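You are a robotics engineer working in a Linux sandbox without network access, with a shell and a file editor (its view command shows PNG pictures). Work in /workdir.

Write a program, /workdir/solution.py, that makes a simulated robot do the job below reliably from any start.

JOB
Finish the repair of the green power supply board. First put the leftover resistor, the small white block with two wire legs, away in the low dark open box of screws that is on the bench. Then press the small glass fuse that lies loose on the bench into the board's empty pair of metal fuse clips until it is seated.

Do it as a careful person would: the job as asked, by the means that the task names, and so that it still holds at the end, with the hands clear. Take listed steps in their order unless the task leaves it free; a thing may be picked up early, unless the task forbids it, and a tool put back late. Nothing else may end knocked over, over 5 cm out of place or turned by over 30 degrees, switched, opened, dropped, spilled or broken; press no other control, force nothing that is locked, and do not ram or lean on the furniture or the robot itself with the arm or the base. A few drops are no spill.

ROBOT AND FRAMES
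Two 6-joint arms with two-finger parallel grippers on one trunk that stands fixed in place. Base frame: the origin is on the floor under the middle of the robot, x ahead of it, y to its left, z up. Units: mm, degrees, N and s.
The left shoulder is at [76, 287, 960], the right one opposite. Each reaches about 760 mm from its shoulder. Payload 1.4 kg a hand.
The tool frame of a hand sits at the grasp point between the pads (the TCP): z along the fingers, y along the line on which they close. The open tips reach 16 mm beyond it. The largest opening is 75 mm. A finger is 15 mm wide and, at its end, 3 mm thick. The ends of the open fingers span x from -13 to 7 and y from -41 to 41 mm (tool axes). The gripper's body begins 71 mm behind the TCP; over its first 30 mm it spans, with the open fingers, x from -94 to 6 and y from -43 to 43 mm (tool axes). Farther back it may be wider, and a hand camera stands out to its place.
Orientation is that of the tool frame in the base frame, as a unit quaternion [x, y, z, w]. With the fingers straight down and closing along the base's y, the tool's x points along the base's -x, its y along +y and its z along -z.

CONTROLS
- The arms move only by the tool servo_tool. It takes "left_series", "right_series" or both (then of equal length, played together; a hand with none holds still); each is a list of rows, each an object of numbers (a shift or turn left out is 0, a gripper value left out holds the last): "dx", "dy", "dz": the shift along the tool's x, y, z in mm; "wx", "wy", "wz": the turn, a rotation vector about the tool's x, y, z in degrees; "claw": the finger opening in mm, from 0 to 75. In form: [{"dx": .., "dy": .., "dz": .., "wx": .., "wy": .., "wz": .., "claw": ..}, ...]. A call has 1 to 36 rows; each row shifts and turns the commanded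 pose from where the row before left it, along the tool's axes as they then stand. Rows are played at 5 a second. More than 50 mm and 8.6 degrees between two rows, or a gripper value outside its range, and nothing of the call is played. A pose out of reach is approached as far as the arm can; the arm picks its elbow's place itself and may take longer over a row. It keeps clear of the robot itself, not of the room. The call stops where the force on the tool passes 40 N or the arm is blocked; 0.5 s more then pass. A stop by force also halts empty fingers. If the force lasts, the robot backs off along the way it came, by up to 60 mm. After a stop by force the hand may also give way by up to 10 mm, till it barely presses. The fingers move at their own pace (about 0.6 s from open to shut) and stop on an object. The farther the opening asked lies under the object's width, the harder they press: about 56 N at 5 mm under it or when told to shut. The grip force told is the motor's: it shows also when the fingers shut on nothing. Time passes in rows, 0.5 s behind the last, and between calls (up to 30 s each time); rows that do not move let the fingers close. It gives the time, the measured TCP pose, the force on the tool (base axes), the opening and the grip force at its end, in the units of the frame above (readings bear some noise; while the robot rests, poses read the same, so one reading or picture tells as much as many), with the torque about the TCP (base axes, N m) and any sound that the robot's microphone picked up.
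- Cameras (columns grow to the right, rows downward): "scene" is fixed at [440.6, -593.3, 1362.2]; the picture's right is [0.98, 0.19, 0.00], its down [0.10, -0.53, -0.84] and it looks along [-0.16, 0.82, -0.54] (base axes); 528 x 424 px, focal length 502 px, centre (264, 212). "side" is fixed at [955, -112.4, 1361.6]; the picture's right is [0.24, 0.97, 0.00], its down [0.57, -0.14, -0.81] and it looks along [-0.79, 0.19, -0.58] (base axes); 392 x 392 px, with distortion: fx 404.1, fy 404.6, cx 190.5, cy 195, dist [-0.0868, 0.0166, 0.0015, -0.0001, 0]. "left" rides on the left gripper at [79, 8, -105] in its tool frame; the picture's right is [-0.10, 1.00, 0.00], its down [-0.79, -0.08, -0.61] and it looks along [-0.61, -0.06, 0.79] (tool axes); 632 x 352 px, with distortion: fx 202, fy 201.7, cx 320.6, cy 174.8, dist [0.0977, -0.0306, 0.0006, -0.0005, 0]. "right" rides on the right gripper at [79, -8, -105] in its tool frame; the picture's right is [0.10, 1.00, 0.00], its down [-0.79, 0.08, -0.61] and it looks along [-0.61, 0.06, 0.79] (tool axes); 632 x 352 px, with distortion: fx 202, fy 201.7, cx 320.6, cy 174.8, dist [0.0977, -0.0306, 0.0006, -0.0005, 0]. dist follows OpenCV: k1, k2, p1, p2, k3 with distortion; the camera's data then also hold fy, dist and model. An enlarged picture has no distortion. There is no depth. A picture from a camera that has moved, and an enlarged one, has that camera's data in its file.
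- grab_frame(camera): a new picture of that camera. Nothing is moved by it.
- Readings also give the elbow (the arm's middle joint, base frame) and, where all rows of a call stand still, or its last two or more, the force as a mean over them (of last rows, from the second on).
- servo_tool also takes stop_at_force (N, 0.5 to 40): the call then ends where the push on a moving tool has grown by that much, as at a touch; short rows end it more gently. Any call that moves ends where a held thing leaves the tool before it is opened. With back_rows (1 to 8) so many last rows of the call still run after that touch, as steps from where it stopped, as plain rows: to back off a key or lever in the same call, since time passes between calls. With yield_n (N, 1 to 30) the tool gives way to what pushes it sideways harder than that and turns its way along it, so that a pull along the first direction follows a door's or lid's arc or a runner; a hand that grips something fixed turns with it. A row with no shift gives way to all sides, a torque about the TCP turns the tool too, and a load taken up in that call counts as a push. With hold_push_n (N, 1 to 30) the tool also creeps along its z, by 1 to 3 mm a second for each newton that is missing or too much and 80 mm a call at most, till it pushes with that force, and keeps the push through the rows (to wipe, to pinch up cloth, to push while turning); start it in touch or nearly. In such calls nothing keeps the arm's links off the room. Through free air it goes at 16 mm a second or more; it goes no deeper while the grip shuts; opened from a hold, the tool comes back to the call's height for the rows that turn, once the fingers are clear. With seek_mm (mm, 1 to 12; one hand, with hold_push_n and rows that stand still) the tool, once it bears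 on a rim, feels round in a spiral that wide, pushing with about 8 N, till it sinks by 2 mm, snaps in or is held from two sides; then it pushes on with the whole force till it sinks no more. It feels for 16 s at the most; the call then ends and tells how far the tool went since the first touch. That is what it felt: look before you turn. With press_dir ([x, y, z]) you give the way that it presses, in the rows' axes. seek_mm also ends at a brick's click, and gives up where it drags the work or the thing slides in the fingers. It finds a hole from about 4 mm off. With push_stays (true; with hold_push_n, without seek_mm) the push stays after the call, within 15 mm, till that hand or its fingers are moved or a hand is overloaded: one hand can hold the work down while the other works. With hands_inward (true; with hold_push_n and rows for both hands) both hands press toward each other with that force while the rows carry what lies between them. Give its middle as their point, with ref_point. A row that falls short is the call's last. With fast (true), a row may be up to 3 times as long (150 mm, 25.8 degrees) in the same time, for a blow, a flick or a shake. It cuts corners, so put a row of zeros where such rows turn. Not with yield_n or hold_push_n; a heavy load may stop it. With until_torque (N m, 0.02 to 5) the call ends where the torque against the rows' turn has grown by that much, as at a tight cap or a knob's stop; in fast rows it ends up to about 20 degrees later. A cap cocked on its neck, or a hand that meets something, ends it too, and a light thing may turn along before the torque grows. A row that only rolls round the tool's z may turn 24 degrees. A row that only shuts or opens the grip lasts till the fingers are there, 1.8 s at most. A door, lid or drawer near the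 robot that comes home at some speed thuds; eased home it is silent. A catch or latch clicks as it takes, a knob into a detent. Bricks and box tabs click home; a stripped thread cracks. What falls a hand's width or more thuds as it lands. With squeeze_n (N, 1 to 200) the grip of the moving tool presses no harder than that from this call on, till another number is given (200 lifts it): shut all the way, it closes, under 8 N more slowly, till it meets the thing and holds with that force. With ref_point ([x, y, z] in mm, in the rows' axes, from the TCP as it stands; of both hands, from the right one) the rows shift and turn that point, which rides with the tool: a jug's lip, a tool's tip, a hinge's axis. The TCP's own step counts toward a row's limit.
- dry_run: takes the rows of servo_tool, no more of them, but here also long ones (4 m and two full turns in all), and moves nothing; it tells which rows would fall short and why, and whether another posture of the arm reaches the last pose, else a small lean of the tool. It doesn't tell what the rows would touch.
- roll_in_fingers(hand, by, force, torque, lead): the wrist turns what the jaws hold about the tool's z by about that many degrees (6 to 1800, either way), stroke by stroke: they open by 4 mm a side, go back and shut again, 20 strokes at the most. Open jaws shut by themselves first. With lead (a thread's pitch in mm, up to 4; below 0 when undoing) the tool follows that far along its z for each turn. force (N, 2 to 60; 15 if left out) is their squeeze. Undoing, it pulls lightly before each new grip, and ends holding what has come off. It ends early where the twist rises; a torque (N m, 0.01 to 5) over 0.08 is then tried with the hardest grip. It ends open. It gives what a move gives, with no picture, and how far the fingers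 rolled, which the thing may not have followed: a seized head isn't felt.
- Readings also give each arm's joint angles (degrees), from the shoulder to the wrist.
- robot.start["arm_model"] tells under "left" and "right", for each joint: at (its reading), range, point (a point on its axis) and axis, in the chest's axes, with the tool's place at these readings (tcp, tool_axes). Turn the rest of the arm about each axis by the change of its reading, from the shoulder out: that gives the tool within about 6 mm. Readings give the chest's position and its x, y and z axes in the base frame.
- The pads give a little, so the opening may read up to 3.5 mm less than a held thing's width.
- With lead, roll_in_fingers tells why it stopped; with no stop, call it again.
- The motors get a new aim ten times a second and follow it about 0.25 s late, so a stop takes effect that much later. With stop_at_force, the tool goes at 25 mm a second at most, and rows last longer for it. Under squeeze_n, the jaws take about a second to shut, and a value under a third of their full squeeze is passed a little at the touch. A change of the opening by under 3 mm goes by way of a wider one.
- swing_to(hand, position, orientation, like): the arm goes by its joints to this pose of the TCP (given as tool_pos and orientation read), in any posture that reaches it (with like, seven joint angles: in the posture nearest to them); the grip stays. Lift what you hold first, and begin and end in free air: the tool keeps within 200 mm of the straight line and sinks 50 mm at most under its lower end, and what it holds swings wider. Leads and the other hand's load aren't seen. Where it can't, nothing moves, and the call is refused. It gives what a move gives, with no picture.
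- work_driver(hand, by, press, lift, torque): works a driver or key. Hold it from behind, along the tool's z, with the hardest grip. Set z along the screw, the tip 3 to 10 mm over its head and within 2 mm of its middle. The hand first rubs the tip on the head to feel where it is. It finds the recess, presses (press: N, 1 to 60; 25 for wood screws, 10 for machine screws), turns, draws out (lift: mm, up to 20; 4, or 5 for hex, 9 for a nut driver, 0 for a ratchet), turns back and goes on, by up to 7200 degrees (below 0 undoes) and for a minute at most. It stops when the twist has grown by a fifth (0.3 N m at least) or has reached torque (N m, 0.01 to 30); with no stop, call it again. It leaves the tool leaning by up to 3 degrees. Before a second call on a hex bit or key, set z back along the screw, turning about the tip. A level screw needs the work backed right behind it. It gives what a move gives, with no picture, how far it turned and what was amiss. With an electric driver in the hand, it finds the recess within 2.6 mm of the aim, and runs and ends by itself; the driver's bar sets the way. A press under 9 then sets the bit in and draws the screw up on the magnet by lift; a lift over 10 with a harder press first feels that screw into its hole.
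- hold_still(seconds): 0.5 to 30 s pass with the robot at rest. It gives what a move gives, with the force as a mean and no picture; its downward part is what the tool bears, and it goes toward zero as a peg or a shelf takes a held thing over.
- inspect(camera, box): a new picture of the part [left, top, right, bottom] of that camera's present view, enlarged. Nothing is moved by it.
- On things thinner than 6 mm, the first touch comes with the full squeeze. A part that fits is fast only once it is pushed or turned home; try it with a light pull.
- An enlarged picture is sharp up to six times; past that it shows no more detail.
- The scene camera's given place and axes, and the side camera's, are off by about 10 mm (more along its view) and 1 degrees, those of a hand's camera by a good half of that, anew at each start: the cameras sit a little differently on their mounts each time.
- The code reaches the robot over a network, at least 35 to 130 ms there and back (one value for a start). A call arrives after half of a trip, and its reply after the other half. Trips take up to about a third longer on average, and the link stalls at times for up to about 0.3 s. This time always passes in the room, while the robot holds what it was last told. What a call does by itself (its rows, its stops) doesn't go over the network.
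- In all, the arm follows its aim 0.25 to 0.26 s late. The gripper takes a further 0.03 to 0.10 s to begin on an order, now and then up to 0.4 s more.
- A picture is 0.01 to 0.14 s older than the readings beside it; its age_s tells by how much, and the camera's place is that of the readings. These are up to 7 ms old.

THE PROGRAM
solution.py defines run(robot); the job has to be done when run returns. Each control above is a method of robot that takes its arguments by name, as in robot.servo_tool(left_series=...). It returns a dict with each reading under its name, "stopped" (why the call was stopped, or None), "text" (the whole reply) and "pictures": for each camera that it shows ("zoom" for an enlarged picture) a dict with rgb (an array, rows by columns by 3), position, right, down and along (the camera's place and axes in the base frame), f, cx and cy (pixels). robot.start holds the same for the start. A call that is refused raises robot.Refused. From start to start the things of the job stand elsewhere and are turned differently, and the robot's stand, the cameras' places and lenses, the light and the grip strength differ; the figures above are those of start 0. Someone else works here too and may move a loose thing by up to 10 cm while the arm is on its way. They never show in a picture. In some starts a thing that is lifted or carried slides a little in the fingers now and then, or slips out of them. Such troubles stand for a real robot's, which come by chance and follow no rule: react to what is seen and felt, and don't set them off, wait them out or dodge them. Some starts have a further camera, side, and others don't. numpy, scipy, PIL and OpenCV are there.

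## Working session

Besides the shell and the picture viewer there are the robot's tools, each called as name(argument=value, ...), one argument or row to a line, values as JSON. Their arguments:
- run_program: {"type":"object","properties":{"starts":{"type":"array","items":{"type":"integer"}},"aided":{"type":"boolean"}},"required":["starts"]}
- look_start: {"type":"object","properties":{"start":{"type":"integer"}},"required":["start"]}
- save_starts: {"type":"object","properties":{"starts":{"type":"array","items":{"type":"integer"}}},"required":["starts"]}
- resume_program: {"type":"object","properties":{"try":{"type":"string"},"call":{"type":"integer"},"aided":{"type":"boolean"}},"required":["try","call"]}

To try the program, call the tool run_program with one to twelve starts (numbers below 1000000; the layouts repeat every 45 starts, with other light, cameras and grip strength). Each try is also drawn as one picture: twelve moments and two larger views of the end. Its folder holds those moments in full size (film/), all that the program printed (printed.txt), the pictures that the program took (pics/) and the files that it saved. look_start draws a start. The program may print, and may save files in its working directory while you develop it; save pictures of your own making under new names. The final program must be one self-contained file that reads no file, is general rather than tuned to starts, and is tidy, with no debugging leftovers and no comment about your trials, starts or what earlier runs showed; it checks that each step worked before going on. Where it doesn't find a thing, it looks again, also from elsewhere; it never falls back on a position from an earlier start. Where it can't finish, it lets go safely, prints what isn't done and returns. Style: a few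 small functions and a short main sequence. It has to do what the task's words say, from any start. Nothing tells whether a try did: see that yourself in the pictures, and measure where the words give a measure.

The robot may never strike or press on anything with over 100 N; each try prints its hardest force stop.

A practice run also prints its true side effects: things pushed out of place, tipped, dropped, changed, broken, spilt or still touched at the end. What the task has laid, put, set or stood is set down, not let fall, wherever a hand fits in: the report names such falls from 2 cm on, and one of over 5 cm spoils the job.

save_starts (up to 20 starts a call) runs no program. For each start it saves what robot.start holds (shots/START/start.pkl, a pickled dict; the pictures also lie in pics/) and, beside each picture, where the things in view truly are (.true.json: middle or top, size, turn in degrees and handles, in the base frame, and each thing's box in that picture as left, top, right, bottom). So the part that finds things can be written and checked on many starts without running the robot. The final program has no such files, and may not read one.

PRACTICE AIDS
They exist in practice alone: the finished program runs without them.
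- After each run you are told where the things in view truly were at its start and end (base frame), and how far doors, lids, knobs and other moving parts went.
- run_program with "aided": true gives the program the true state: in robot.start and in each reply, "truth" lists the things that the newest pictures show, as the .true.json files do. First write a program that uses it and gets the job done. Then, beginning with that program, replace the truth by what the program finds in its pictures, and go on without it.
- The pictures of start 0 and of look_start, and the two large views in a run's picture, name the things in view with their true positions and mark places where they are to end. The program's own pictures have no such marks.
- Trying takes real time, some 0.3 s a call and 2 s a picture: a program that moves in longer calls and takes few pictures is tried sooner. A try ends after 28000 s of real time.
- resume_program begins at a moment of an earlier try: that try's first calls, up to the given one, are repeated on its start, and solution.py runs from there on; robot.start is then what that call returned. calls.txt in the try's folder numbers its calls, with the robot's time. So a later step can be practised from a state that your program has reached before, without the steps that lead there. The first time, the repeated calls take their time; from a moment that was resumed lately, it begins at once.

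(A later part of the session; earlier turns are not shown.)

run_program(
  starts=[0,27,29,30,31,32,33,35,36,37,38,39],
  aided=true,
)

```text
start 0: the program ran to its end; ended at 675 s after 942 calls; force stops 0; side effects: none; picture: runs/055_start0/film.png
truly, at the start (base frame, mm): power resistor middle [359.0, 149.0, 784.0], turned 105.0 degrees; box of wood screws middle [457.0, 226.0, 806.0], turned -160.0 degrees; power supply board middle [459.0, -29.0, 813.0], turned 40.0 degrees; fan rotor middle [455.0, -25.0, 797.0], turned to -0.0 degrees (shut 0.0, open 360.0); glass fuse middle [440.0, -180.0, 783.0], turned -90.0 degrees; board wire middle [563.0, -7.0, 792.0]; board wire middle [565.0, -16.0, 792.0]
truly, at the end (base frame, mm): power resistor middle [460.0, 227.0, 787.0], turned -160.0 degrees; box of wood screws middle [457.0, 226.0, 806.0], turned -160.0 degrees; power supply board middle [460.0, -30.0, 813.0], turned 40.0 degrees; right bench drawer middle [531.0, -375.0, 666.0], slid to 0.0 (shut 0.0, open 300.0)
truly, parts that move: fan rotor turns from 0 (shut) to 360 (open) degrees: -0 at the start, -0.1 to -0 on the way, -0 at the end; right bench drawer slides from 0 (shut) to 300 (open) mm: 0 at the start, 0 to 0 on the way, 0 at the end; left bench drawer slides from 0 (shut) to 300 (open) mm: 0 at the start, 0 to 0 on the way, 0 at the end; air heat knob turns from 0 (shut) to 270 (open) degrees: 0 at the start, 0 to 0 on the way, 0 at the end; air switch turns from -12 (shut) to 12 (open) degrees: -12 at the start, -12 to -12 on the way, -12 at the end; air flow knob turns from 0 (shut) to 270 (open) degrees: 135 at the start, 135 to 135 on the way, 135 at the end; iron heat knob turns from 0 (shut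) to 270 (open) degrees: 0 at the start, 0 to 0 on the way, 0 at the end; iron switch turns from -12 (shut) to 12 (open) degrees: -12 at the start, -12 to -12 on the way, -12 at the end
The clips did not snap; taking the fuse out again.
The clips did not snap; taking the fuse out again.
The clips did not snap; taking the fuse out again.
Done.

start 27: the program ran to its end; ended at 184 s after 256 calls; force stops 0; side effects: none; picture: runs/055_start27/film.png
truly, at the start (base frame, mm): power resistor middle [327.0, 99.0, 784.0], turned 56.0 degrees; box of wood screws middle [414.0, 249.0, 806.0], turned 136.0 degrees; power supply board middle [401.0, -50.0, 813.0], turned -17.0 degrees; fan rotor middle [402.0, -44.0, 797.0], turned to -0.0 degrees (shut 0.0, open 360.0); glass fuse middle [390.0, -180.0, 783.0], turned -90.0 degrees; board wire middle [470.0, -132.0, 792.0]; board wire middle [476.0, -125.0, 792.0]; left bench drawer middle [481.0, 335.0, 666.0], slid to 0.0 (shut 0.0, open 300.0)
truly, at the end (base frame, mm): power resistor middle [413.0, 252.0, 787.0], turned 138.0 degrees; box of wood screws middle [414.0, 249.0, 806.0], turned 136.0 degrees; power supply board middle [401.0, -50.0, 813.0], turned -17.0 degrees; glass fuse middle [401.0, -96.0, 819.0], turned 163.0 degrees; board wire middle [470.0, -132.0, 792.0]; board wire middle [476.0, -125.0, 792.0]; right bench drawer middle [481.0, -375.0, 666.0], slid to 0.0 (shut 0.0, open 300.0); left bench drawer middle [481.0, 335.0, 666.0], slid to 0.0 (shut 0.0, open 300.0); fan rotor middle [402.0, -44.0, 797.0], turned to -0.0 degrees (shut 0.0, open 360.0)
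truly, parts that move: fan rotor turns from 0 (shut) to 360 (open) degrees: -0 at the start, -0 to -0 on the way, -0 at the end; left bench drawer slides from 0 (shut) to 300 (open) mm: 0 at the start, 0 to 0 on the way, 0 at the end; right bench drawer slides from 0 (shut) to 300 (open) mm: 0 at the start, 0 to 0 on the way, 0 at the end; range dial turns from 0 (shut) to 324 (open) degrees: 252 at the start, 252 to 252 on the way, 252 at the end; air heat knob turns from 0 (shut) to 270 (open) degrees: 0 at the start, 0 to 0 on the way, 0 at the end; air flow knob turns from 0 (shut) to 270 (open) degrees: 135 at the start, 135 to 135 on the way, 135 at the end; iron heat knob turns from 0 (shut) to 270 (open) degrees: 0 at the start, 0 to 0 on the way, 0 at the end
Done.

start 29: the program ran to its end; ended at 223 s after 286 calls; force stops 0; side effects: none; picture: runs/055_start29/film.png
truly, at the start (base frame, mm): power resistor middle [373.0, 208.0, 784.0], turned 179.0 degrees; box of wood screws middle [552.0, 139.0, 806.0], turned 44.0 degrees; power supply board middle [497.0, -54.0, 813.0], turned -173.0 degrees; board wire middle [397.0, -17.0, 792.0]; board wire middle [400.0, -8.0, 792.0]; glass fuse middle [440.0, -180.0, 783.0], turned -90.0 degrees; fan rotor middle [498.0, -60.0, 797.0], turned to -0.0 degrees (shut 0.0, open 360.0)
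truly, at the end (base frame, mm): power resistor middle [561.0, 137.0, 787.0], turned -135.0 degrees; box of wood screws middle [553.0, 138.0, 806.0], turned 45.0 degrees; power supply board middle [497.0, -54.0, 813.0], turned -173.0 degrees; right bench drawer middle [531.0, -375.0, 666.0], slid to 0.0 (shut 0.0, open 300.0); left bench drawer middle [531.0, 335.0, 666.0], slid to 0.0 (shut 0.0, open 300.0)
truly, parts that move: fan rotor turns from 0 (shut) to 360 (open) degrees: -0 at the start, -0 to -0 on the way, -0 at the end; right bench drawer slides from 0 (shut) to 300 (open) mm: 0 at the start, 0 to 0 on the way, 0 at the end; left bench drawer slides from 0 (shut) to 300 (open) mm: 0 at the start, 0 to 0 on the way, 0 at the end; air heat knob turns from 0 (shut) to 270 (open) degrees: 0 at the start, 0 to 0 on the way, 0 at the end; air flow knob turns from 0 (shut) to 270 (open) degrees: 135 at the start, 135 to 135 on the way, 135 at the end; air switch turns from -12 (shut) to 12 (open) degrees: -12 at the start, -12 to -12 on the way, -12 at the end; iron switch turns from -12 (shut) to 12 (open) degrees: -12 at the start, -12 to -12 on the way, -12 at the end
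Done.

start 30: the program ran to its end; ended at 356 s after 488 calls; force stops 0; side effects: none; picture: runs/055_start30/film.png
truly, at the start (base frame, mm): power resistor middle [361.0, 224.0, 784.0], turned -134.0 degrees; box of wood screws middle [512.0, 219.0, 806.0], turned 167.0 degrees; power supply board middle [403.0, -57.0, 813.0], turned 83.0 degrees; fan rotor middle [397.0, -56.0, 797.0], turned to -0.0 degrees (shut 0.0, open 360.0); board wire middle [464.0, 31.0, 792.0]; glass fuse middle [440.0, -180.0, 783.0], turned -90.0 degrees; board wire middle [472.0, 25.0, 792.0]
truly, at the end (base frame, mm): power resistor middle [518.0, 217.0, 787.0], turned 168.0 degrees; box of wood screws middle [512.0, 219.0, 806.0], turned 167.0 degrees; power supply board middle [403.0, -57.0, 813.0], turned 82.0 degrees; fan rotor middle [397.0, -57.0, 797.0], turned to 0.3 degrees (shut 0.0, open 360.0); glass fuse middle [449.0, -49.0, 819.0], turned -97.0 degrees; right bench drawer middle [531.0, -375.0, 666.0], slid to 0.0 (shut 0.0, open 300.0); left bench drawer middle [531.0, 335.0, 666.0], slid to 0.0 (shut 0.0, open 300.0)
truly, parts that move: fan rotor turns from 0 (shut) to 360 (open) degrees: -0 at the start, -0 to 0.3 on the way, 0.3 at the end; right bench drawer slides from 0 (shut) to 300 (open) mm: 0 at the start, 0 to 0 on the way, 0 at the end; left bench drawer slides from 0 (shut) to 300 (open) mm: 0 at the start, 0 to 0 on the way, 0 at the end; air heat knob turns from 0 (shut) to 270 (open) degrees: 0 at the start, 0 to 0 on the way, 0 at the end; air flow knob turns from 0 (shut) to 270 (open) degrees: 135 at the start, 135 to 135 on the way, 135 at the end
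The clips did not snap; taking the fuse out again.
Done.

start 31: the program ran to its end; ended at 177 s after 240 calls; force stops 0; side effects: none; picture: runs/055_start31/film.png
truly, at the start (base frame, mm): power resistor middle [376.0, -40.0, 784.0], turned 87.0 degrees; box of wood screws middle [576.0, 75.0, 806.0], turned 39.0 degrees; power supply board middle [488.0, -107.0, 814.0], turned -73.0 degrees; fan rotor middle [494.0, -106.0, 797.0], turned to -0.0 degrees (shut 0.0, open 360.0); board wire middle [519.0, -173.0, 792.0]; board wire middle [520.0, -174.0, 791.0]
truly, at the end (base frame, mm): power resistor middle [587.0, 71.0, 787.0], turned -133.0 degrees; box of wood screws middle [576.0, 75.0, 806.0], turned 39.0 degrees; power supply board middle [488.0, -107.0, 814.0], turned -73.0 degrees; glass fuse middle [450.0, -134.0, 820.0], turned -73.0 degrees; board wire middle [519.0, -173.0, 791.0]; board wire middle [520.0, -174.0, 790.0]; fan rotor middle [494.0, -106.0, 797.0], turned to 0.0 degrees (shut 0.0, open 360.0); right bench drawer middle [531.0, -425.0, 666.0], slid to 0.0 (shut 0.0, open 300.0)
truly, parts that move: fan rotor turns from 0 (shut) to 360 (open) degrees: -0 at the start, -0 to -0 on the way, 0 at the end; right bench drawer slides from 0 (shut) to 300 (open) mm: 0 at the start, 0 to 0 on the way, 0 at the end; left bench drawer slides from 0 (shut) to 300 (open) mm: 0 at the start, 0 to 0 on the way, 0 at the end; air heat knob turns from 0 (shut) to 270 (open) degrees: 0 at the start, 0 to 0 on the way, 0 at the end; air flow knob turns from 0 (shut) to 270 (open) degrees: 135 at the start, 135 to 135 on the way, 135 at the end; iron heat knob turns from 0 (shut) to 270 (open) degrees: 0 at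 the start, 0 to 0 on the way, 0 at the end; air switch turns from -12 (shut) to 12 (open) degrees: -12 at the start, -12 to -12 on the way, -12 at the end; iron switch turns from -12 (shut) to 12 (open) degrees: -12 at the start, -12 to -12 on the way, -12 at the end
Done.

start 32: the program ran to its end; ended at 207 s after 276 calls; force stops 0; side effects: none; picture: runs/055_start32/film.png
truly, at the start (base frame, mm): power resistor middle [301.0, 199.0, 784.0], turned 49.0 degrees; box of wood screws middle [527.0, 153.0, 806.0], turned 29.0 degrees; power supply board middle [467.0, -22.0, 813.0], turned -108.0 degrees; board wire middle [384.0, -89.0, 792.0]; board wire middle [391.0, -96.0, 792.0]; glass fuse middle [390.0, -230.0, 783.0], turned -90.0 degrees; fan rotor middle [473.0, -23.0, 797.0], turned to -0.0 degrees (shut 0.0, open 360.0); left bench drawer middle [481.0, 285.0, 666.0], slid to 0.0 (shut 0.0, open 300.0)
truly, at the end (base frame, mm): power resistor middle [523.0, 148.0, 787.0], turned 30.0 degrees; box of wood screws middle [527.0, 153.0, 806.0], turned 29.0 degrees; power supply board middle [467.0, -22.0, 813.0], turned -108.0 degrees; board wire middle [391.0, -96.0, 792.0]; board wire middle [384.0, -89.0, 792.0]; right bench drawer middle [481.0, -425.0, 666.0], slid to 0.0 (shut 0.0, open 300.0); left bench drawer middle [481.0, 285.0, 666.0], slid to 0.0 (shut 0.0, open 300.0)
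truly, parts that move: fan rotor turns from 0 (shut) to 360 (open) degrees: -0 at the start, -0 to -0 on the way, -0 at the end; left bench drawer slides from 0 (shut) to 300 (open) mm: 0 at the start, 0 to 0 on the way, 0 at the end; right bench drawer slides from 0 (shut) to 300 (open) mm: 0 at the start, 0 to 0 on the way, 0 at the end; range dial turns from 0 (shut) to 324 (open) degrees: 252 at the start, 252 to 252 on the way, 252 at the end; air heat knob turns from 0 (shut) to 270 (open) degrees: 0 at the start, 0 to 0 on the way, 0 at the end; air flow knob turns from 0 (shut) to 270 (open) degrees: 135 at the start, 135 to 135 on the way, 135 at the end; air switch turns from -12 (shut) to 12 (open) degrees: -12 at the start, -12 to -12 on the way, -12 at the end; iron heat knob turns from 0 (shut) to 270 (open) degrees: 0 at the start, 0 to 0 on the way, 0 at the end
Done.

start 33: the program ran to its end; ended at 157 s after 215 calls; force stops 0; side effects: none; picture: runs/055_start33/film.png
truly, at the start (base frame, mm): power resistor middle [359.0, 227.0, 784.0], turned -10.0 degrees; box of wood screws middle [516.0, 226.0, 806.0], turned -22.0 degrees; power supply board middle [497.0, -57.0, 813.0], turned 64.0 degrees; glass fuse middle [390.0, -180.0, 783.0], turned -90.0 degrees; fan rotor middle [492.0, -54.0, 797.0], turned to -0.0 degrees (shut 0.0, open 360.0); board wire middle [581.0, 8.0, 790.0]; board wire middle [587.0, 1.0, 790.0]
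truly, at the end (base frame, mm): power resistor middle [513.0, 228.0, 787.0], turned -22.0 degrees; box of wood screws middle [516.0, 226.0, 806.0], turned -22.0 degrees; power supply board middle [497.0, -57.0, 813.0], turned 64.0 degrees; right bench drawer middle [481.0, -375.0, 666.0], slid to 0.0 (shut 0.0, open 300.0); left bench drawer middle [481.0, 335.0, 666.0], slid to 0.0 (shut 0.0, open 300.0)
truly, parts that move: fan rotor turns from 0 (shut) to 360 (open) degrees: -0 at the start, -0 to -0 on the way, 0 at the end; right bench drawer slides from 0 (shut) to 300 (open) mm: 0 at the start, 0 to 0 on the way, 0 at the end; left bench drawer slides from 0 (shut) to 300 (open) mm: 0 at the start, 0 to 0 on the way, 0 at the end; range dial turns from 0 (shut) to 324 (open) degrees: 252 at the start, 252 to 252 on the way, 252 at the end; air heat knob turns from 0 (shut) to 270 (open) degrees: 0 at the start, 0 to 0 on the way, 0 at the end; air flow knob turns from 0 (shut) to 270 (open) degrees: 135 at the start, 135 to 135 on the way, 135 at the end; iron switch turns from -12 (shut) to 12 (open) degrees: -12 at the start, -12 to -12 on the way, -12 at the end; iron heat knob turns from 0 (shut) to 270 (open) degrees: 0 at the start, 0 to 0 on the way, 0 at the end
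Done.

start 35: the program ran to its end; ended at 173 s after 231 calls; force stops 0; side effects: none; picture: runs/055_start35/film.png
truly, at the start (base frame, mm): power resistor middle [405.0, 212.0, 784.0], turned 116.0 degrees; box of wood screws middle [503.0, 228.0, 806.0], turned 13.0 degrees; power supply board middle [556.0, -38.0, 813.0], turned -139.0 degrees; board wire middle [450.0, -53.0, 792.0]; board wire middle [452.0, -62.0, 792.0]; glass fuse middle [490.0, -180.0, 783.0], turned -90.0 degrees; fan rotor middle [560.0, -43.0, 797.0], turned to -0.0 degrees (shut 0.0, open 360.0)
truly, at the end (base frame, mm): power resistor middle [499.0, 225.0, 787.0], turned -166.0 degrees; box of wood screws middle [503.0, 228.0, 806.0], turned 13.0 degrees; power supply board middle [556.0, -38.0, 813.0], turned -139.0 degrees; board wire middle [452.0, -62.0, 792.0]
truly, parts that move: fan rotor turns from 0 (shut) to 360 (open) degrees: -0 at the start, -0 to -0 on the way, -0 at the end; left bench drawer slides from 0 (shut) to 300 (open) mm: 0 at the start, 0 to 0 on the way, 0 at the end; air heat knob turns from 0 (shut) to 270 (open) degrees: 0 at the start, 0 to 0 on the way, 0 at the end; air switch turns from -12 (shut) to 12 (open) degrees: -12 at the start, -12 to -12 on the way, -12 at the end; right bench drawer slides from 0 (shut) to 300 (open) mm: 0 at the start, 0 to 0 on the way, 0 at the end; air flow knob turns from 0 (shut) to 270 (open) degrees: 135 at the start, 135 to 135 on the way, 135 at the end; iron heat knob turns from 0 (shut) to 270 (open) degrees: 0 at the start, 0 to 0 on the way, 0 at the end; iron switch turns from -12 (shut) to 12 (open) degrees: -12 at the start, -12 to -12 on the way, -12 at the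 end
Done.

start 36: the program ran to its end; ended at 180 s after 241 calls; force stops 0; side effects: none; picture: runs/055_start36/film.png
truly, at the start (base frame, mm): power resistor middle [451.0, 69.0, 784.0], turned 161.0 degrees; box of wood screws middle [483.0, 224.0, 806.0], turned -171.0 degrees; power supply board middle [508.0, -53.0, 813.0], turned -84.0 degrees; board wire middle [460.0, -149.0, 792.0]; board wire middle [469.0, -152.0, 792.0]; glass fuse middle [490.0, -230.0, 783.0], turned -90.0 degrees; fan rotor middle [514.0, -52.0, 797.0], turned to -0.0 degrees (shut 0.0, open 360.0)
truly, at the end (base frame, mm): power resistor middle [487.0, 227.0, 787.0], turned -171.0 degrees; box of wood screws middle [483.0, 224.0, 806.0], turned -171.0 degrees; power supply board middle [508.0, -53.0, 813.0], turned -84.0 degrees; board wire middle [460.0, -149.0, 792.0]; board wire middle [469.0, -152.0, 792.0]; glass fuse middle [466.0, -71.0, 819.0], turned -83.0 degrees
truly, parts that move: fan rotor turns from 0 (shut) to 360 (open) degrees: -0 at the start, -0 to -0 on the way, 0 at the end; left bench drawer slides from 0 (shut) to 300 (open) mm: 0 at the start, 0 to 0 on the way, 0 at the end; air heat knob turns from 0 (shut) to 270 (open) degrees: 0 at the start, 0 to 0 on the way, 0 at the end; air flow knob turns from 0 (shut) to 270 (open) degrees: 135 at the start, 135 to 135 on the way, 135 at the end; right bench drawer slides from 0 (shut) to 300 (open) mm: 0 at the start, 0 to 0 on the way, 0 at the end
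Done.

start 37: the program ran to its end; ended at 173 s after 238 calls; force stops 0; side effects: none; picture: runs/055_start37/film.png
truly, at the start (base frame, mm): power resistor middle [397.0, 200.0, 784.0], turned -61.0 degrees; box of wood screws middle [537.0, 152.0, 806.0], turned -145.0 degrees; power supply board middle [463.0, -26.0, 813.0], turned -125.0 degrees; board wire middle [364.0, -67.0, 792.0]; board wire middle [369.0, -76.0, 792.0]; fan rotor middle [468.0, -30.0, 797.0], turned to 0.0 degrees (shut 0.0, open 360.0); glass fuse middle [440.0, -180.0, 783.0], turned -90.0 degrees
truly, at the end (base frame, mm): power resistor middle [541.0, 152.0, 787.0], turned 35.0 degrees; box of wood screws middle [537.0, 152.0, 806.0], turned -145.0 degrees; power supply board middle [463.0, -26.0, 813.0], turned -125.0 degrees; board wire middle [369.0, -76.0, 792.0]; board wire middle [364.0, -67.0, 792.0]; right bench drawer middle [531.0, -375.0, 666.0], slid to 0.0 (shut 0.0, open 300.0); left bench drawer middle [531.0, 335.0, 666.0], slid to 0.0 (shut 0.0, open 300.0)
truly, parts that move: fan rotor turns from 0 (shut) to 360 (open) degrees: 0 at the start, 0 to 0 on the way, 0 at the end; right bench drawer slides from 0 (shut) to 300 (open) mm: 0 at the start, 0 to 0 on the way, 0 at the end; left bench drawer slides from 0 (shut) to 300 (open) mm: 0 at the start, 0 to 0 on the way, 0 at the end; air heat knob turns from 0 (shut) to 270 (open) degrees: 0 at the start, 0 to 0 on the way, 0 at the end; air flow knob turns from 0 (shut) to 270 (open) degrees: 135 at the start, 135 to 135 on the way, 135 at the end; air switch turns from -12 (shut) to 12 (open) degrees: -12 at the start, -12 to -12 on the way, -12 at the end; iron switch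 turns from -12 (shut) to 12 (open) degrees: -12 at the start, -12 to -12 on the way, -12 at the end
Done.

start 38: the program ran to its end; ended at 188 s after 264 calls; force stops 0; side effects: none; picture: runs/055_start38/film.png
truly, at the start (base frame, mm): power resistor middle [351.0, 81.0, 784.0], turned -71.0 degrees; box of wood screws middle [536.0, 167.0, 806.0], turned -174.0 degrees; power supply board middle [505.0, -7.0, 813.0], turned -7.0 degrees; glass fuse middle [440.0, -130.0, 783.0], turned -90.0 degrees; fan rotor middle [506.0, -1.0, 797.0], turned to -0.0 degrees (shut 0.0, open 360.0); board wire middle [588.0, -75.0, 792.0]; board wire middle [593.0, -67.0, 792.0]
truly, at the end (base frame, mm): power resistor middle [543.0, 166.0, 787.0], turned 6.0 degrees; box of wood screws middle [536.0, 167.0, 806.0], turned -174.0 degrees; power supply board middle [505.0, -7.0, 813.0], turned -7.0 degrees; left bench drawer middle [531.0, 385.0, 666.0], slid to 0.0 (shut 0.0, open 300.0)
truly, parts that move: fan rotor turns from 0 (shut) to 360 (open) degrees: -0 at the start, -0 to -0 on the way, 0 at the end; left bench drawer slides from 0 (shut) to 300 (open) mm: 0 at the start, 0 to 0 on the way, 0 at the end; air flow knob turns from 0 (shut) to 270 (open) degrees: 135 at the start, 135 to 135 on the way, 135 at the end; iron heat knob turns from 0 (shut) to 270 (open) degrees: 0 at the start, 0 to 0 on the way, 0 at the end; air switch turns from -12 (shut) to 12 (open) degrees: -12 at the start, -12 to -12 on the way, -12 at the end; iron switch turns from -12 (shut) to 12 (open) degrees: -12 at the start, -12 to -12 on the way, -12 at the end; right bench drawer slides from 0 (shut) to 300 (open) mm: 0 at the start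, 0 to 0 on the way, 0 at the end; alcohol spray bottle trigger turns from 0 (shut) to 20 (open) degrees: -0 at the start, -0 to -0 on the way, -0 at the end
Done.

start 39: the program ran to its end; ended at 174 s after 236 calls; force stops 0; side effects: none; picture: runs/055_start39/film.png
truly, at the start (base frame, mm): power resistor middle [416.0, 225.0, 784.0], turned 46.0 degrees; box of wood screws middle [585.0, 253.0, 806.0], turned 157.0 degrees; power supply board middle [431.0, -57.0, 813.0], turned -155.0 degrees; board wire middle [329.0, -57.0, 781.0]; board wire middle [328.0, -48.0, 782.0]; fan rotor middle [433.0, -62.0, 797.0], turned to -0.0 degrees (shut 0.0, open 360.0); glass fuse middle [440.0, -180.0, 783.0], turned -90.0 degrees
truly, at the end (base frame, mm): power resistor middle [597.0, 250.0, 787.0], turned -21.0 degrees; box of wood screws middle [585.0, 253.0, 806.0], turned 157.0 degrees; power supply board middle [431.0, -57.0, 813.0], turned -155.0 degrees; board wire middle [329.0, -58.0, 781.0]; board wire middle [328.0, -48.0, 782.0]; fan rotor middle [433.0, -62.0, 797.0], turned to -0.0 degrees (shut 0.0, open 360.0); glass fuse middle [399.0, -23.0, 819.0], turned -155.0 degrees; right bench drawer middle [531.0, -375.0, 666.0], slid to 0.0 (shut 0.0, open 300.0)
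truly, parts that move: fan rotor turns from 0 (shut) to 360 (open) degrees: -0 at the start, -0 to -0 on the way, -0 at the end; right bench drawer slides from 0 (shut) to 300 (open) mm: 0 at the start, 0 to 0 on the way, 0 at the end; left bench drawer slides from 0 (shut) to 300 (open) mm: 0 at the start, 0 to 0 on the way, 0 at the end; air heat knob turns from 0 (shut) to 270 (open) degrees: 0 at the start, 0 to 0 on the way, 0 at the end; air flow knob turns from 0 (shut) to 270 (open) degrees: 135 at the start, 135 to 135 on the way, 135 at the end; iron heat knob turns from 0 (shut) to 270 (open) degrees: 0 at the start, 0 to 0 on the way, 0 at the end
Done.
```

```bash
cd /workdir; ls; wc -l src/*; cat build.sh
```

```text
ab.py
an8.py
ba.pkl
ba.py
ba2.py
build.sh
cal.py
canon.pkl
canon.py
clr.py
clr2.py
cmp.py
comp.py
crop.py
dots.npy
dyn.py
dyn2.py
dyn3.py
ed.py
ff.sh
fv.py
fx.py
fz.py
inhand.py
kin.py
land.py
land2.py
lib0.py
logs.py
mont.py
moved.py
off.py
old1
old2
old3
ortho.py
pics
pk.py
pk2.py
pk3.py
poly.py
reach.py
reach2.py
rel.py
rel2.py
rel3.py
runs
sh.py
shots
show.py
show2.py
solution.py
src
st.py
st2.py
start0
t2.py
t3.py
t4.py
t5.py
t6.py
t7.py
t8.py
t9.py
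table.py
tb.py
tb2.py
tb3.py
tb4.py
tdots.py
tdots2.py
tg.py
tg2.py
tg3.py
tg4.py
tg5.py
tgreen.py
tr.sh
trf.py
tv.py
tv2.py
tv3.py
tv4.py
v
vdots.py
vis0.py
wire.py
   58 src/a_base.py
  175 src/b_vision.py
   80 src/c_board.py
  193 src/d_arm.py
  128 src/e_things.py
  213 src/f_job.py
   12 src/find_old.py
   66 src/hooks.py
   13 src/resume.py
   16 src/x1.py
   28 src/x10.py
  103 src/x2.py
   25 src/x3.py
  121 src/x4.py
   12 src/x5.py
   17 src/x6.py
   21 src/x7.py
   29 src/x8.py
   13 src/x9.py
 1323 total
#!/bin/bash
# build.sh part... : solution.py = core + parts
cd /workdir; cat src/a_base.py src/b_vision.py src/c_board.py src/d_arm.py src/e_things.py src/f_job.py > solution.py
for p in "$@"; do cat src/$p.py >> solution.py; done
python -c "import solution" ; rm -f trace.txt
```

```bash
cd /workdir; cat src/a_base.py src/b_vision.py
```

```text
"""Put the leftover resistor into the box of screws, then seat the fuse in the board's clips.

Lengths are in mm, angles in degrees, poses are 4 x 4 matrices in the base frame. The arms'
readings are only roughly true, so each target is measured again from the hand that works on it.
"""
import re
from contextlib import suppress

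import cv2
import numpy as np
from numpy.linalg import inv, norm
from scipy.optimize import least_squares
from scipy.spatial import cKDTree
from scipy.spatial.transform import Rotation

BENCH = 780.0                       # height of the bench top
UP = np.array([0.0, 0.0, 1.0])
DOWN = np.diag([-1.0, 1.0, -1.0])   # fingers straight down, camera toward the robot
TIP = np.array([7.0, 0.0, 16.0])    # between the pads' corners next to the camera (tool axes)
LEAN = 23.0                         # the fingers lean so that only these corners go down between the clips
RANDOM = np.random.default_rng(0)


class Trouble(Exception):
    """A step did not work out."""


def turn(x=0.0, y=0.0, z=0.0):
    return Rotation.from_rotvec([x, y, z], degrees=True).as_matrix()


def angles(rotation):
    return Rotation.from_matrix(rotation).as_rotvec(degrees=True)


def frame(rotation=np.eye(3), place=(0, 0, 0)):
    pose = np.eye(4)
    pose[:3, :3], pose[:3, 3] = rotation, place
    return pose


def at(pose, points=(0, 0, 0)):
    return np.asarray(points, float) @ pose[:3, :3].T + pose[:3, 3]


def heading(pose):
    return np.degrees(np.arctan2(pose[1, 0], pose[0, 0]))


def nearest(yaw, to):
    """Of the two headings along an axis, the one nearer to another."""
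    return to + (yaw - to + 90) % 180 - 90


def unit(vectors):
    return vectors / norm(vectors, axis=-1, keepdims=True)


# ---------------------------------------------------------------- seeing

class Shape:
    """Point pairs on a thing: (a, b, weight for "a is brighter than b", weight for "a differs from b").

    A shape is placed where one shade of the picture agrees with it best. A cylinder shows its +z side from all round.
    """

    def __init__(self, pairs, shade='red', cylinder=False):
        a, b, brighter, differs = (np.array(column, np.float32) for column in zip(*pairs))
        total = np.abs(brighter).sum() + differs.clip(0).sum()
        self.points, self.brighter, self.differs = np.r_[a, b], brighter / total, differs / total
        self.shade, self.cylinder = shade, cylinder


def calm_ring(length, width, height):
    ring = [(length * np.cos(a), width * np.sin(a), height) for a in np.radians(range(0, 360, 10))]
    return [(a, b, 0, -1.5) for a, b in zip(ring, ring[1:] + ring[:1])]


def fuse_shape():
    pairs = []
    for d in (.35, .7):
        pairs += [((x * end, (2.6 + d) * side, 0), (x * end, (2.6 - d) * side, 0), .7, .2)
                  for x in (5.6, 6.9, 8.1, 9.4) for end in (-1, 1) for side in (-1, 1)]
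        for a in np.radians([-58, -42, -20, 20, 42, 58]):
            y, z = 2.6 * np.sin(a), 2.6 * np.cos(a)
            pairs += [((x + e, y, z), (x - e, y, z), .7, .3) for x, e in ((5, -d), (-5, d), (-10, -d))]
            pairs += [((10 + d, y, -z), (10 - d, y, -z), .7, .2), ((10 + d, y, z), (10 - d, y, z), 0, .4)]
    return pairs + calm_ring(15, 7.5, 0)


def glass_shape():
    """The fuse over any ground: milky glass between two yellow caps."""
    pairs = []
    for end in (-1, 1):
        for a in np.radians([-45, -28, -12, 12, 28, 45]):
            y, z = 2.6 * np.sin(a), 2.6 * np.cos(a)
            pairs += [((end * (5 - d), y, z), (end * (5 + e), y, z), 1, 0) for d, e in ((.3, .3), (.9, .9), (3, 3.5))]
        pairs += [((x, end * 2, 0), (x, end * 3.3, 0), 1, 0) for x in range(-4, 5, 2)]
    return pairs


def resistor_shape():
    pairs = []
    for side in (-1, 1):
        for x in np.linspace(-9, 9, 10):
            pairs += [((x, 3.6 * side, 4.5), (x, 1.0 * side, 4.5), 1, 0),
                      ((x, 3.9 * side, 4.5), (x, 5.6 * side, 4.5), .3, .5)]
        pairs += [((10.2 * side, y, 4.5), (11.8 * side, y, 4.5), .3, .5) for y in (-3.8, -2.6, 2.6, 3.8)]
        pairs += [((x * side, 0, 0), (x * side, y, 0), 0, .7) for x in range(16, 27, 2) for y in (-1.5, 1.5)]
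    pairs += [((x, 3.8, 4.5), (x, -3.8, 4.5), 0, -2) for x in range(-9, 10, 2)]
    pairs += [((x * end, 2.5, 0), (x * end, -2.5, 0), 0, -2) for x in range(18, 31, 3) for end in (-1, 1)]
    return pairs + calm_ring(33, 16, -4.5)


def box_shape():
    """The thin pale rim round the dark opening, and the dark walls on the bench."""
    rim = [(x, 28 * side, 0, side) for x in np.linspace(-42, 42, 9) for side in (-1, 1)]
    rim += [(51.5 * side, y, side, 0) for y in np.linspace(-22, 22, 13) for side in (-1, 1)]
    steps = (0, 0, -4, 0, 1), (0, 0, 0, -6, 1), (6, -52, -2, -50, .6), (30, -52, -8, 0, .3)
    return [((x + a * u, y + a * v, za), (x + b * u, y + b * v, zb), weight, 0)
            for x, y, u, v in rim for a, za, b, zb, weight in steps]


def finger_shape(opening):
    """The outline of both dark fingertips against the bench, about TIP."""
    outline = [((0, y, z), UP) for y, z in ((.3, -.85), (.7, -.8), (1.9, 0), (2.3, 0))]
    outline += [((x, 0, -.9), (0, -1, 0)) for x in (-.5, -2, -4, -6, -8, -10)]
    outline += [((0, 2.9 - .172 * z, z), (0, 1, 0)) for z in (-2, -4, -7, -10, -13, -17)]
    return [((point + np.multiply(out, gap) + (0, opening / 2, 0)) * (1, side, 1),
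             (point - np.multiply(out, min(gap, 1)) + (0, opening / 2, 0)) * (1, side, 1), 1, 0)
            for point, out in outline for side in (-1, 1) for gap in (.25, 2.5)]


FUSE, GLASS = Shape(fuse_shape(), 'blue', True), Shape(glass_shape(), 'cool', True)
RESISTOR, BOX = Shape(resistor_shape()), Shape(box_shape(), 'thick')


class View:
    """An enlarged picture from a hand camera."""

    def __init__(self, picture, camera):
        self.rgb = picture['rgb'].astype(np.float32)
        red, green, blue = (np.log(blur(channel, .8) + 8) for channel in cv2.split(self.rgb))
        black = green < cv2.morphologyEx(green, cv2.MORPH_CLOSE, np.ones((31, 31))) - .85
        thick = np.log(blur(cv2.dilate(self.rgb[..., 0], np.ones((5, 5))), .8) + 8)
        self.shades = dict(red=red, thick=thick, cool=2 * blue - 1.5 * red,
                           blue=np.where(cv2.dilate(np.uint8(black), np.ones((7, 7))), np.nan, blue))
        self.lens = np.array([[picture['f'], 0, picture['cx'] - .5], [0, picture['f'], picture['cy'] - .5], [0, 0, 1]])
        self.camera, self.eye = camera, at(camera)
        self.matrix = self.lens @ inv(camera)[:3]

    def flat(self, plane, size, scale):
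        """The picture laid onto a plane around its origin, and the map from its pixels to ours."""
        grid = [[1 / scale, 0, -size[0] / 2], [0, 1 / scale, -size[1] / 2], [0, 0, 1]]
        warp = (self.matrix @ plane)[:, [0, 1, 3]] @ grid
        return cv2.warpPerspective(self.rgb, warp, (int(size[0] * scale), int(size[1] * scale)),
                                   flags=cv2.INTER_LINEAR | cv2.WARP_INVERSE_MAP), warp

    def onto(self, plane, pose):
        """A seen pose, moved along its line of sight onto a known plane and laid flat; in the plane's axes."""
        eye, seen = at(inv(plane), self.eye), inv(plane) @ pose
        return frame(turn(z=heading(seen)), eye + (at(seen) - eye) * eye[2] / (eye[2] - seen[2, 3]))

    def at_height(self, height, pose):
        level = frame(place=height * UP)
        return level @ self.onto(level, pose)

    def agreement(self, model, rotations, places):
        if model.cylinder:
            axis, toward = rotations[..., 0], self.eye - places
            axis = axis * np.sign((axis * toward).sum(1, keepdims=True))
            across = unit(np.cross(toward, axis))
            rotations = np.stack([axis, across, np.cross(axis, across)], -1)
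        seen = (self.matrix[:, :3] @ rotations).astype(np.float32) @ model.points.T
        seen += ((places - self.eye) @ self.matrix[:, :3].T)[..., None]
        shade = cv2.remap(self.shades[model.shade], seen[:, 0] / seen[:, 2], seen[:, 1] / seen[:, 2],
                          cv2.INTER_LINEAR, borderValue=np.nan)
        step = np.nan_to_num(np.subtract(*np.hsplit(shade, 2)))
        step /= np.abs(step) + .12
        return step @ model.brighter + step ** 2 @ model.differs

    def fit(self, model, guess, across, depth, turns):
        """The best pose of a shape within these spreads about a guess, and how well it agrees."""
        ray = unit(at(guess) - self.eye)
        side = unit(np.cross(ray, self.camera[:3, 1]))
        spread = np.r_[across, across, depth, turns]

        def poses(trials):
            turned = Rotation.from_euler('xyz', trials[:, 3:] * spread[3:], degrees=True).as_matrix()
            return guess[:3, :3] @ turned, at(guess) + trials[:, :3] * spread[:3] @ [side, np.cross(ray, side), ray]

        trials = RANDOM.uniform(-1, 1, (6000, 6))
        for shrink in np.geomspace(.3, .01, 12):
            marks = self.agreement(model, *poses(trials)) - .01 * (trials[:, 2:5] ** 2).sum(1)
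            best = trials[np.argsort(-marks)[:25]]
            first, second, third = best[RANDOM.integers(25, size=(3, 500))]
            trials = np.r_[best, first + .5 * (second - third) + RANDOM.normal(0, shrink, (500, 6))].clip(-1.2, 1.2)
        rotations, places = poses(best[:1])
        return frame(rotations[0], places[0]), marks.max()


def spots(view, height, measure, count):
    """The places at this height over the work area where a measure of the picture peaks."""
    plane, size = frame(place=(450, 0, height)), (400, 1000)
    image, _ = view.flat(plane, size, 1)
    inside = cv2.erode(np.uint8(image.sum(2) > 0), np.ones((5, 5)))
    white = np.percentile(image[inside > 0], 90, axis=0)
    marks = measure(*(image / white).transpose(2, 0, 1), inside) * inside
    y, x = np.nonzero((marks == cv2.dilate(marks, np.ones((21, 21)))) & (marks > 0))
    return [at(plane, (x[i] - size[0] / 2, y[i] - size[1] / 2, 0)) for i in np.argsort(-marks[y, x])[:count]]


def blur(image, sigma):
    return cv2.GaussianBlur(np.float32(image), (0, 0), sigma)


def lone_speck(red, green, blue, inside):
    """Fine detail on the pale bench, away from anything big that is dark or coloured."""
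    dark = green < np.maximum(.38, .55 * cv2.morphologyEx(green, cv2.MORPH_CLOSE, np.ones((9, 9))))
    _, labels, sizes, _ = cv2.connectedComponentsWithStats(np.uint8(dark | (red > 1.3 * green) | (green > 1.15 * red)))
    clutter = np.uint8((sizes[:, 2:4].max(1) > 36)[labels] & (labels > 0))
    free = 1 - cv2.dilate(cv2.morphologyEx(clutter, cv2.MORPH_CLOSE, np.ones((11, 11))), np.ones((5, 5)))
    shade = np.log(blue + .04)
    busy = np.abs(blur(shade, .7) - blur(shade, 2)) * free
    return free * (blur(busy, 5) - 1.5 * blur(busy, 14)) * blur(free, 20) ** 4


def dark_patch(red, green, blue, inside):
    """A grey-black area about as big as the box, with no green near it."""
    dark = (green < .55) & (red < 1.25 * green) & (green < 1.12 * red) & (inside > 0)
    return blur(dark, 22) - .7 * blur(dark, 60) - 3 * blur(green > 1.2 * red + .01, 30) - .1
```

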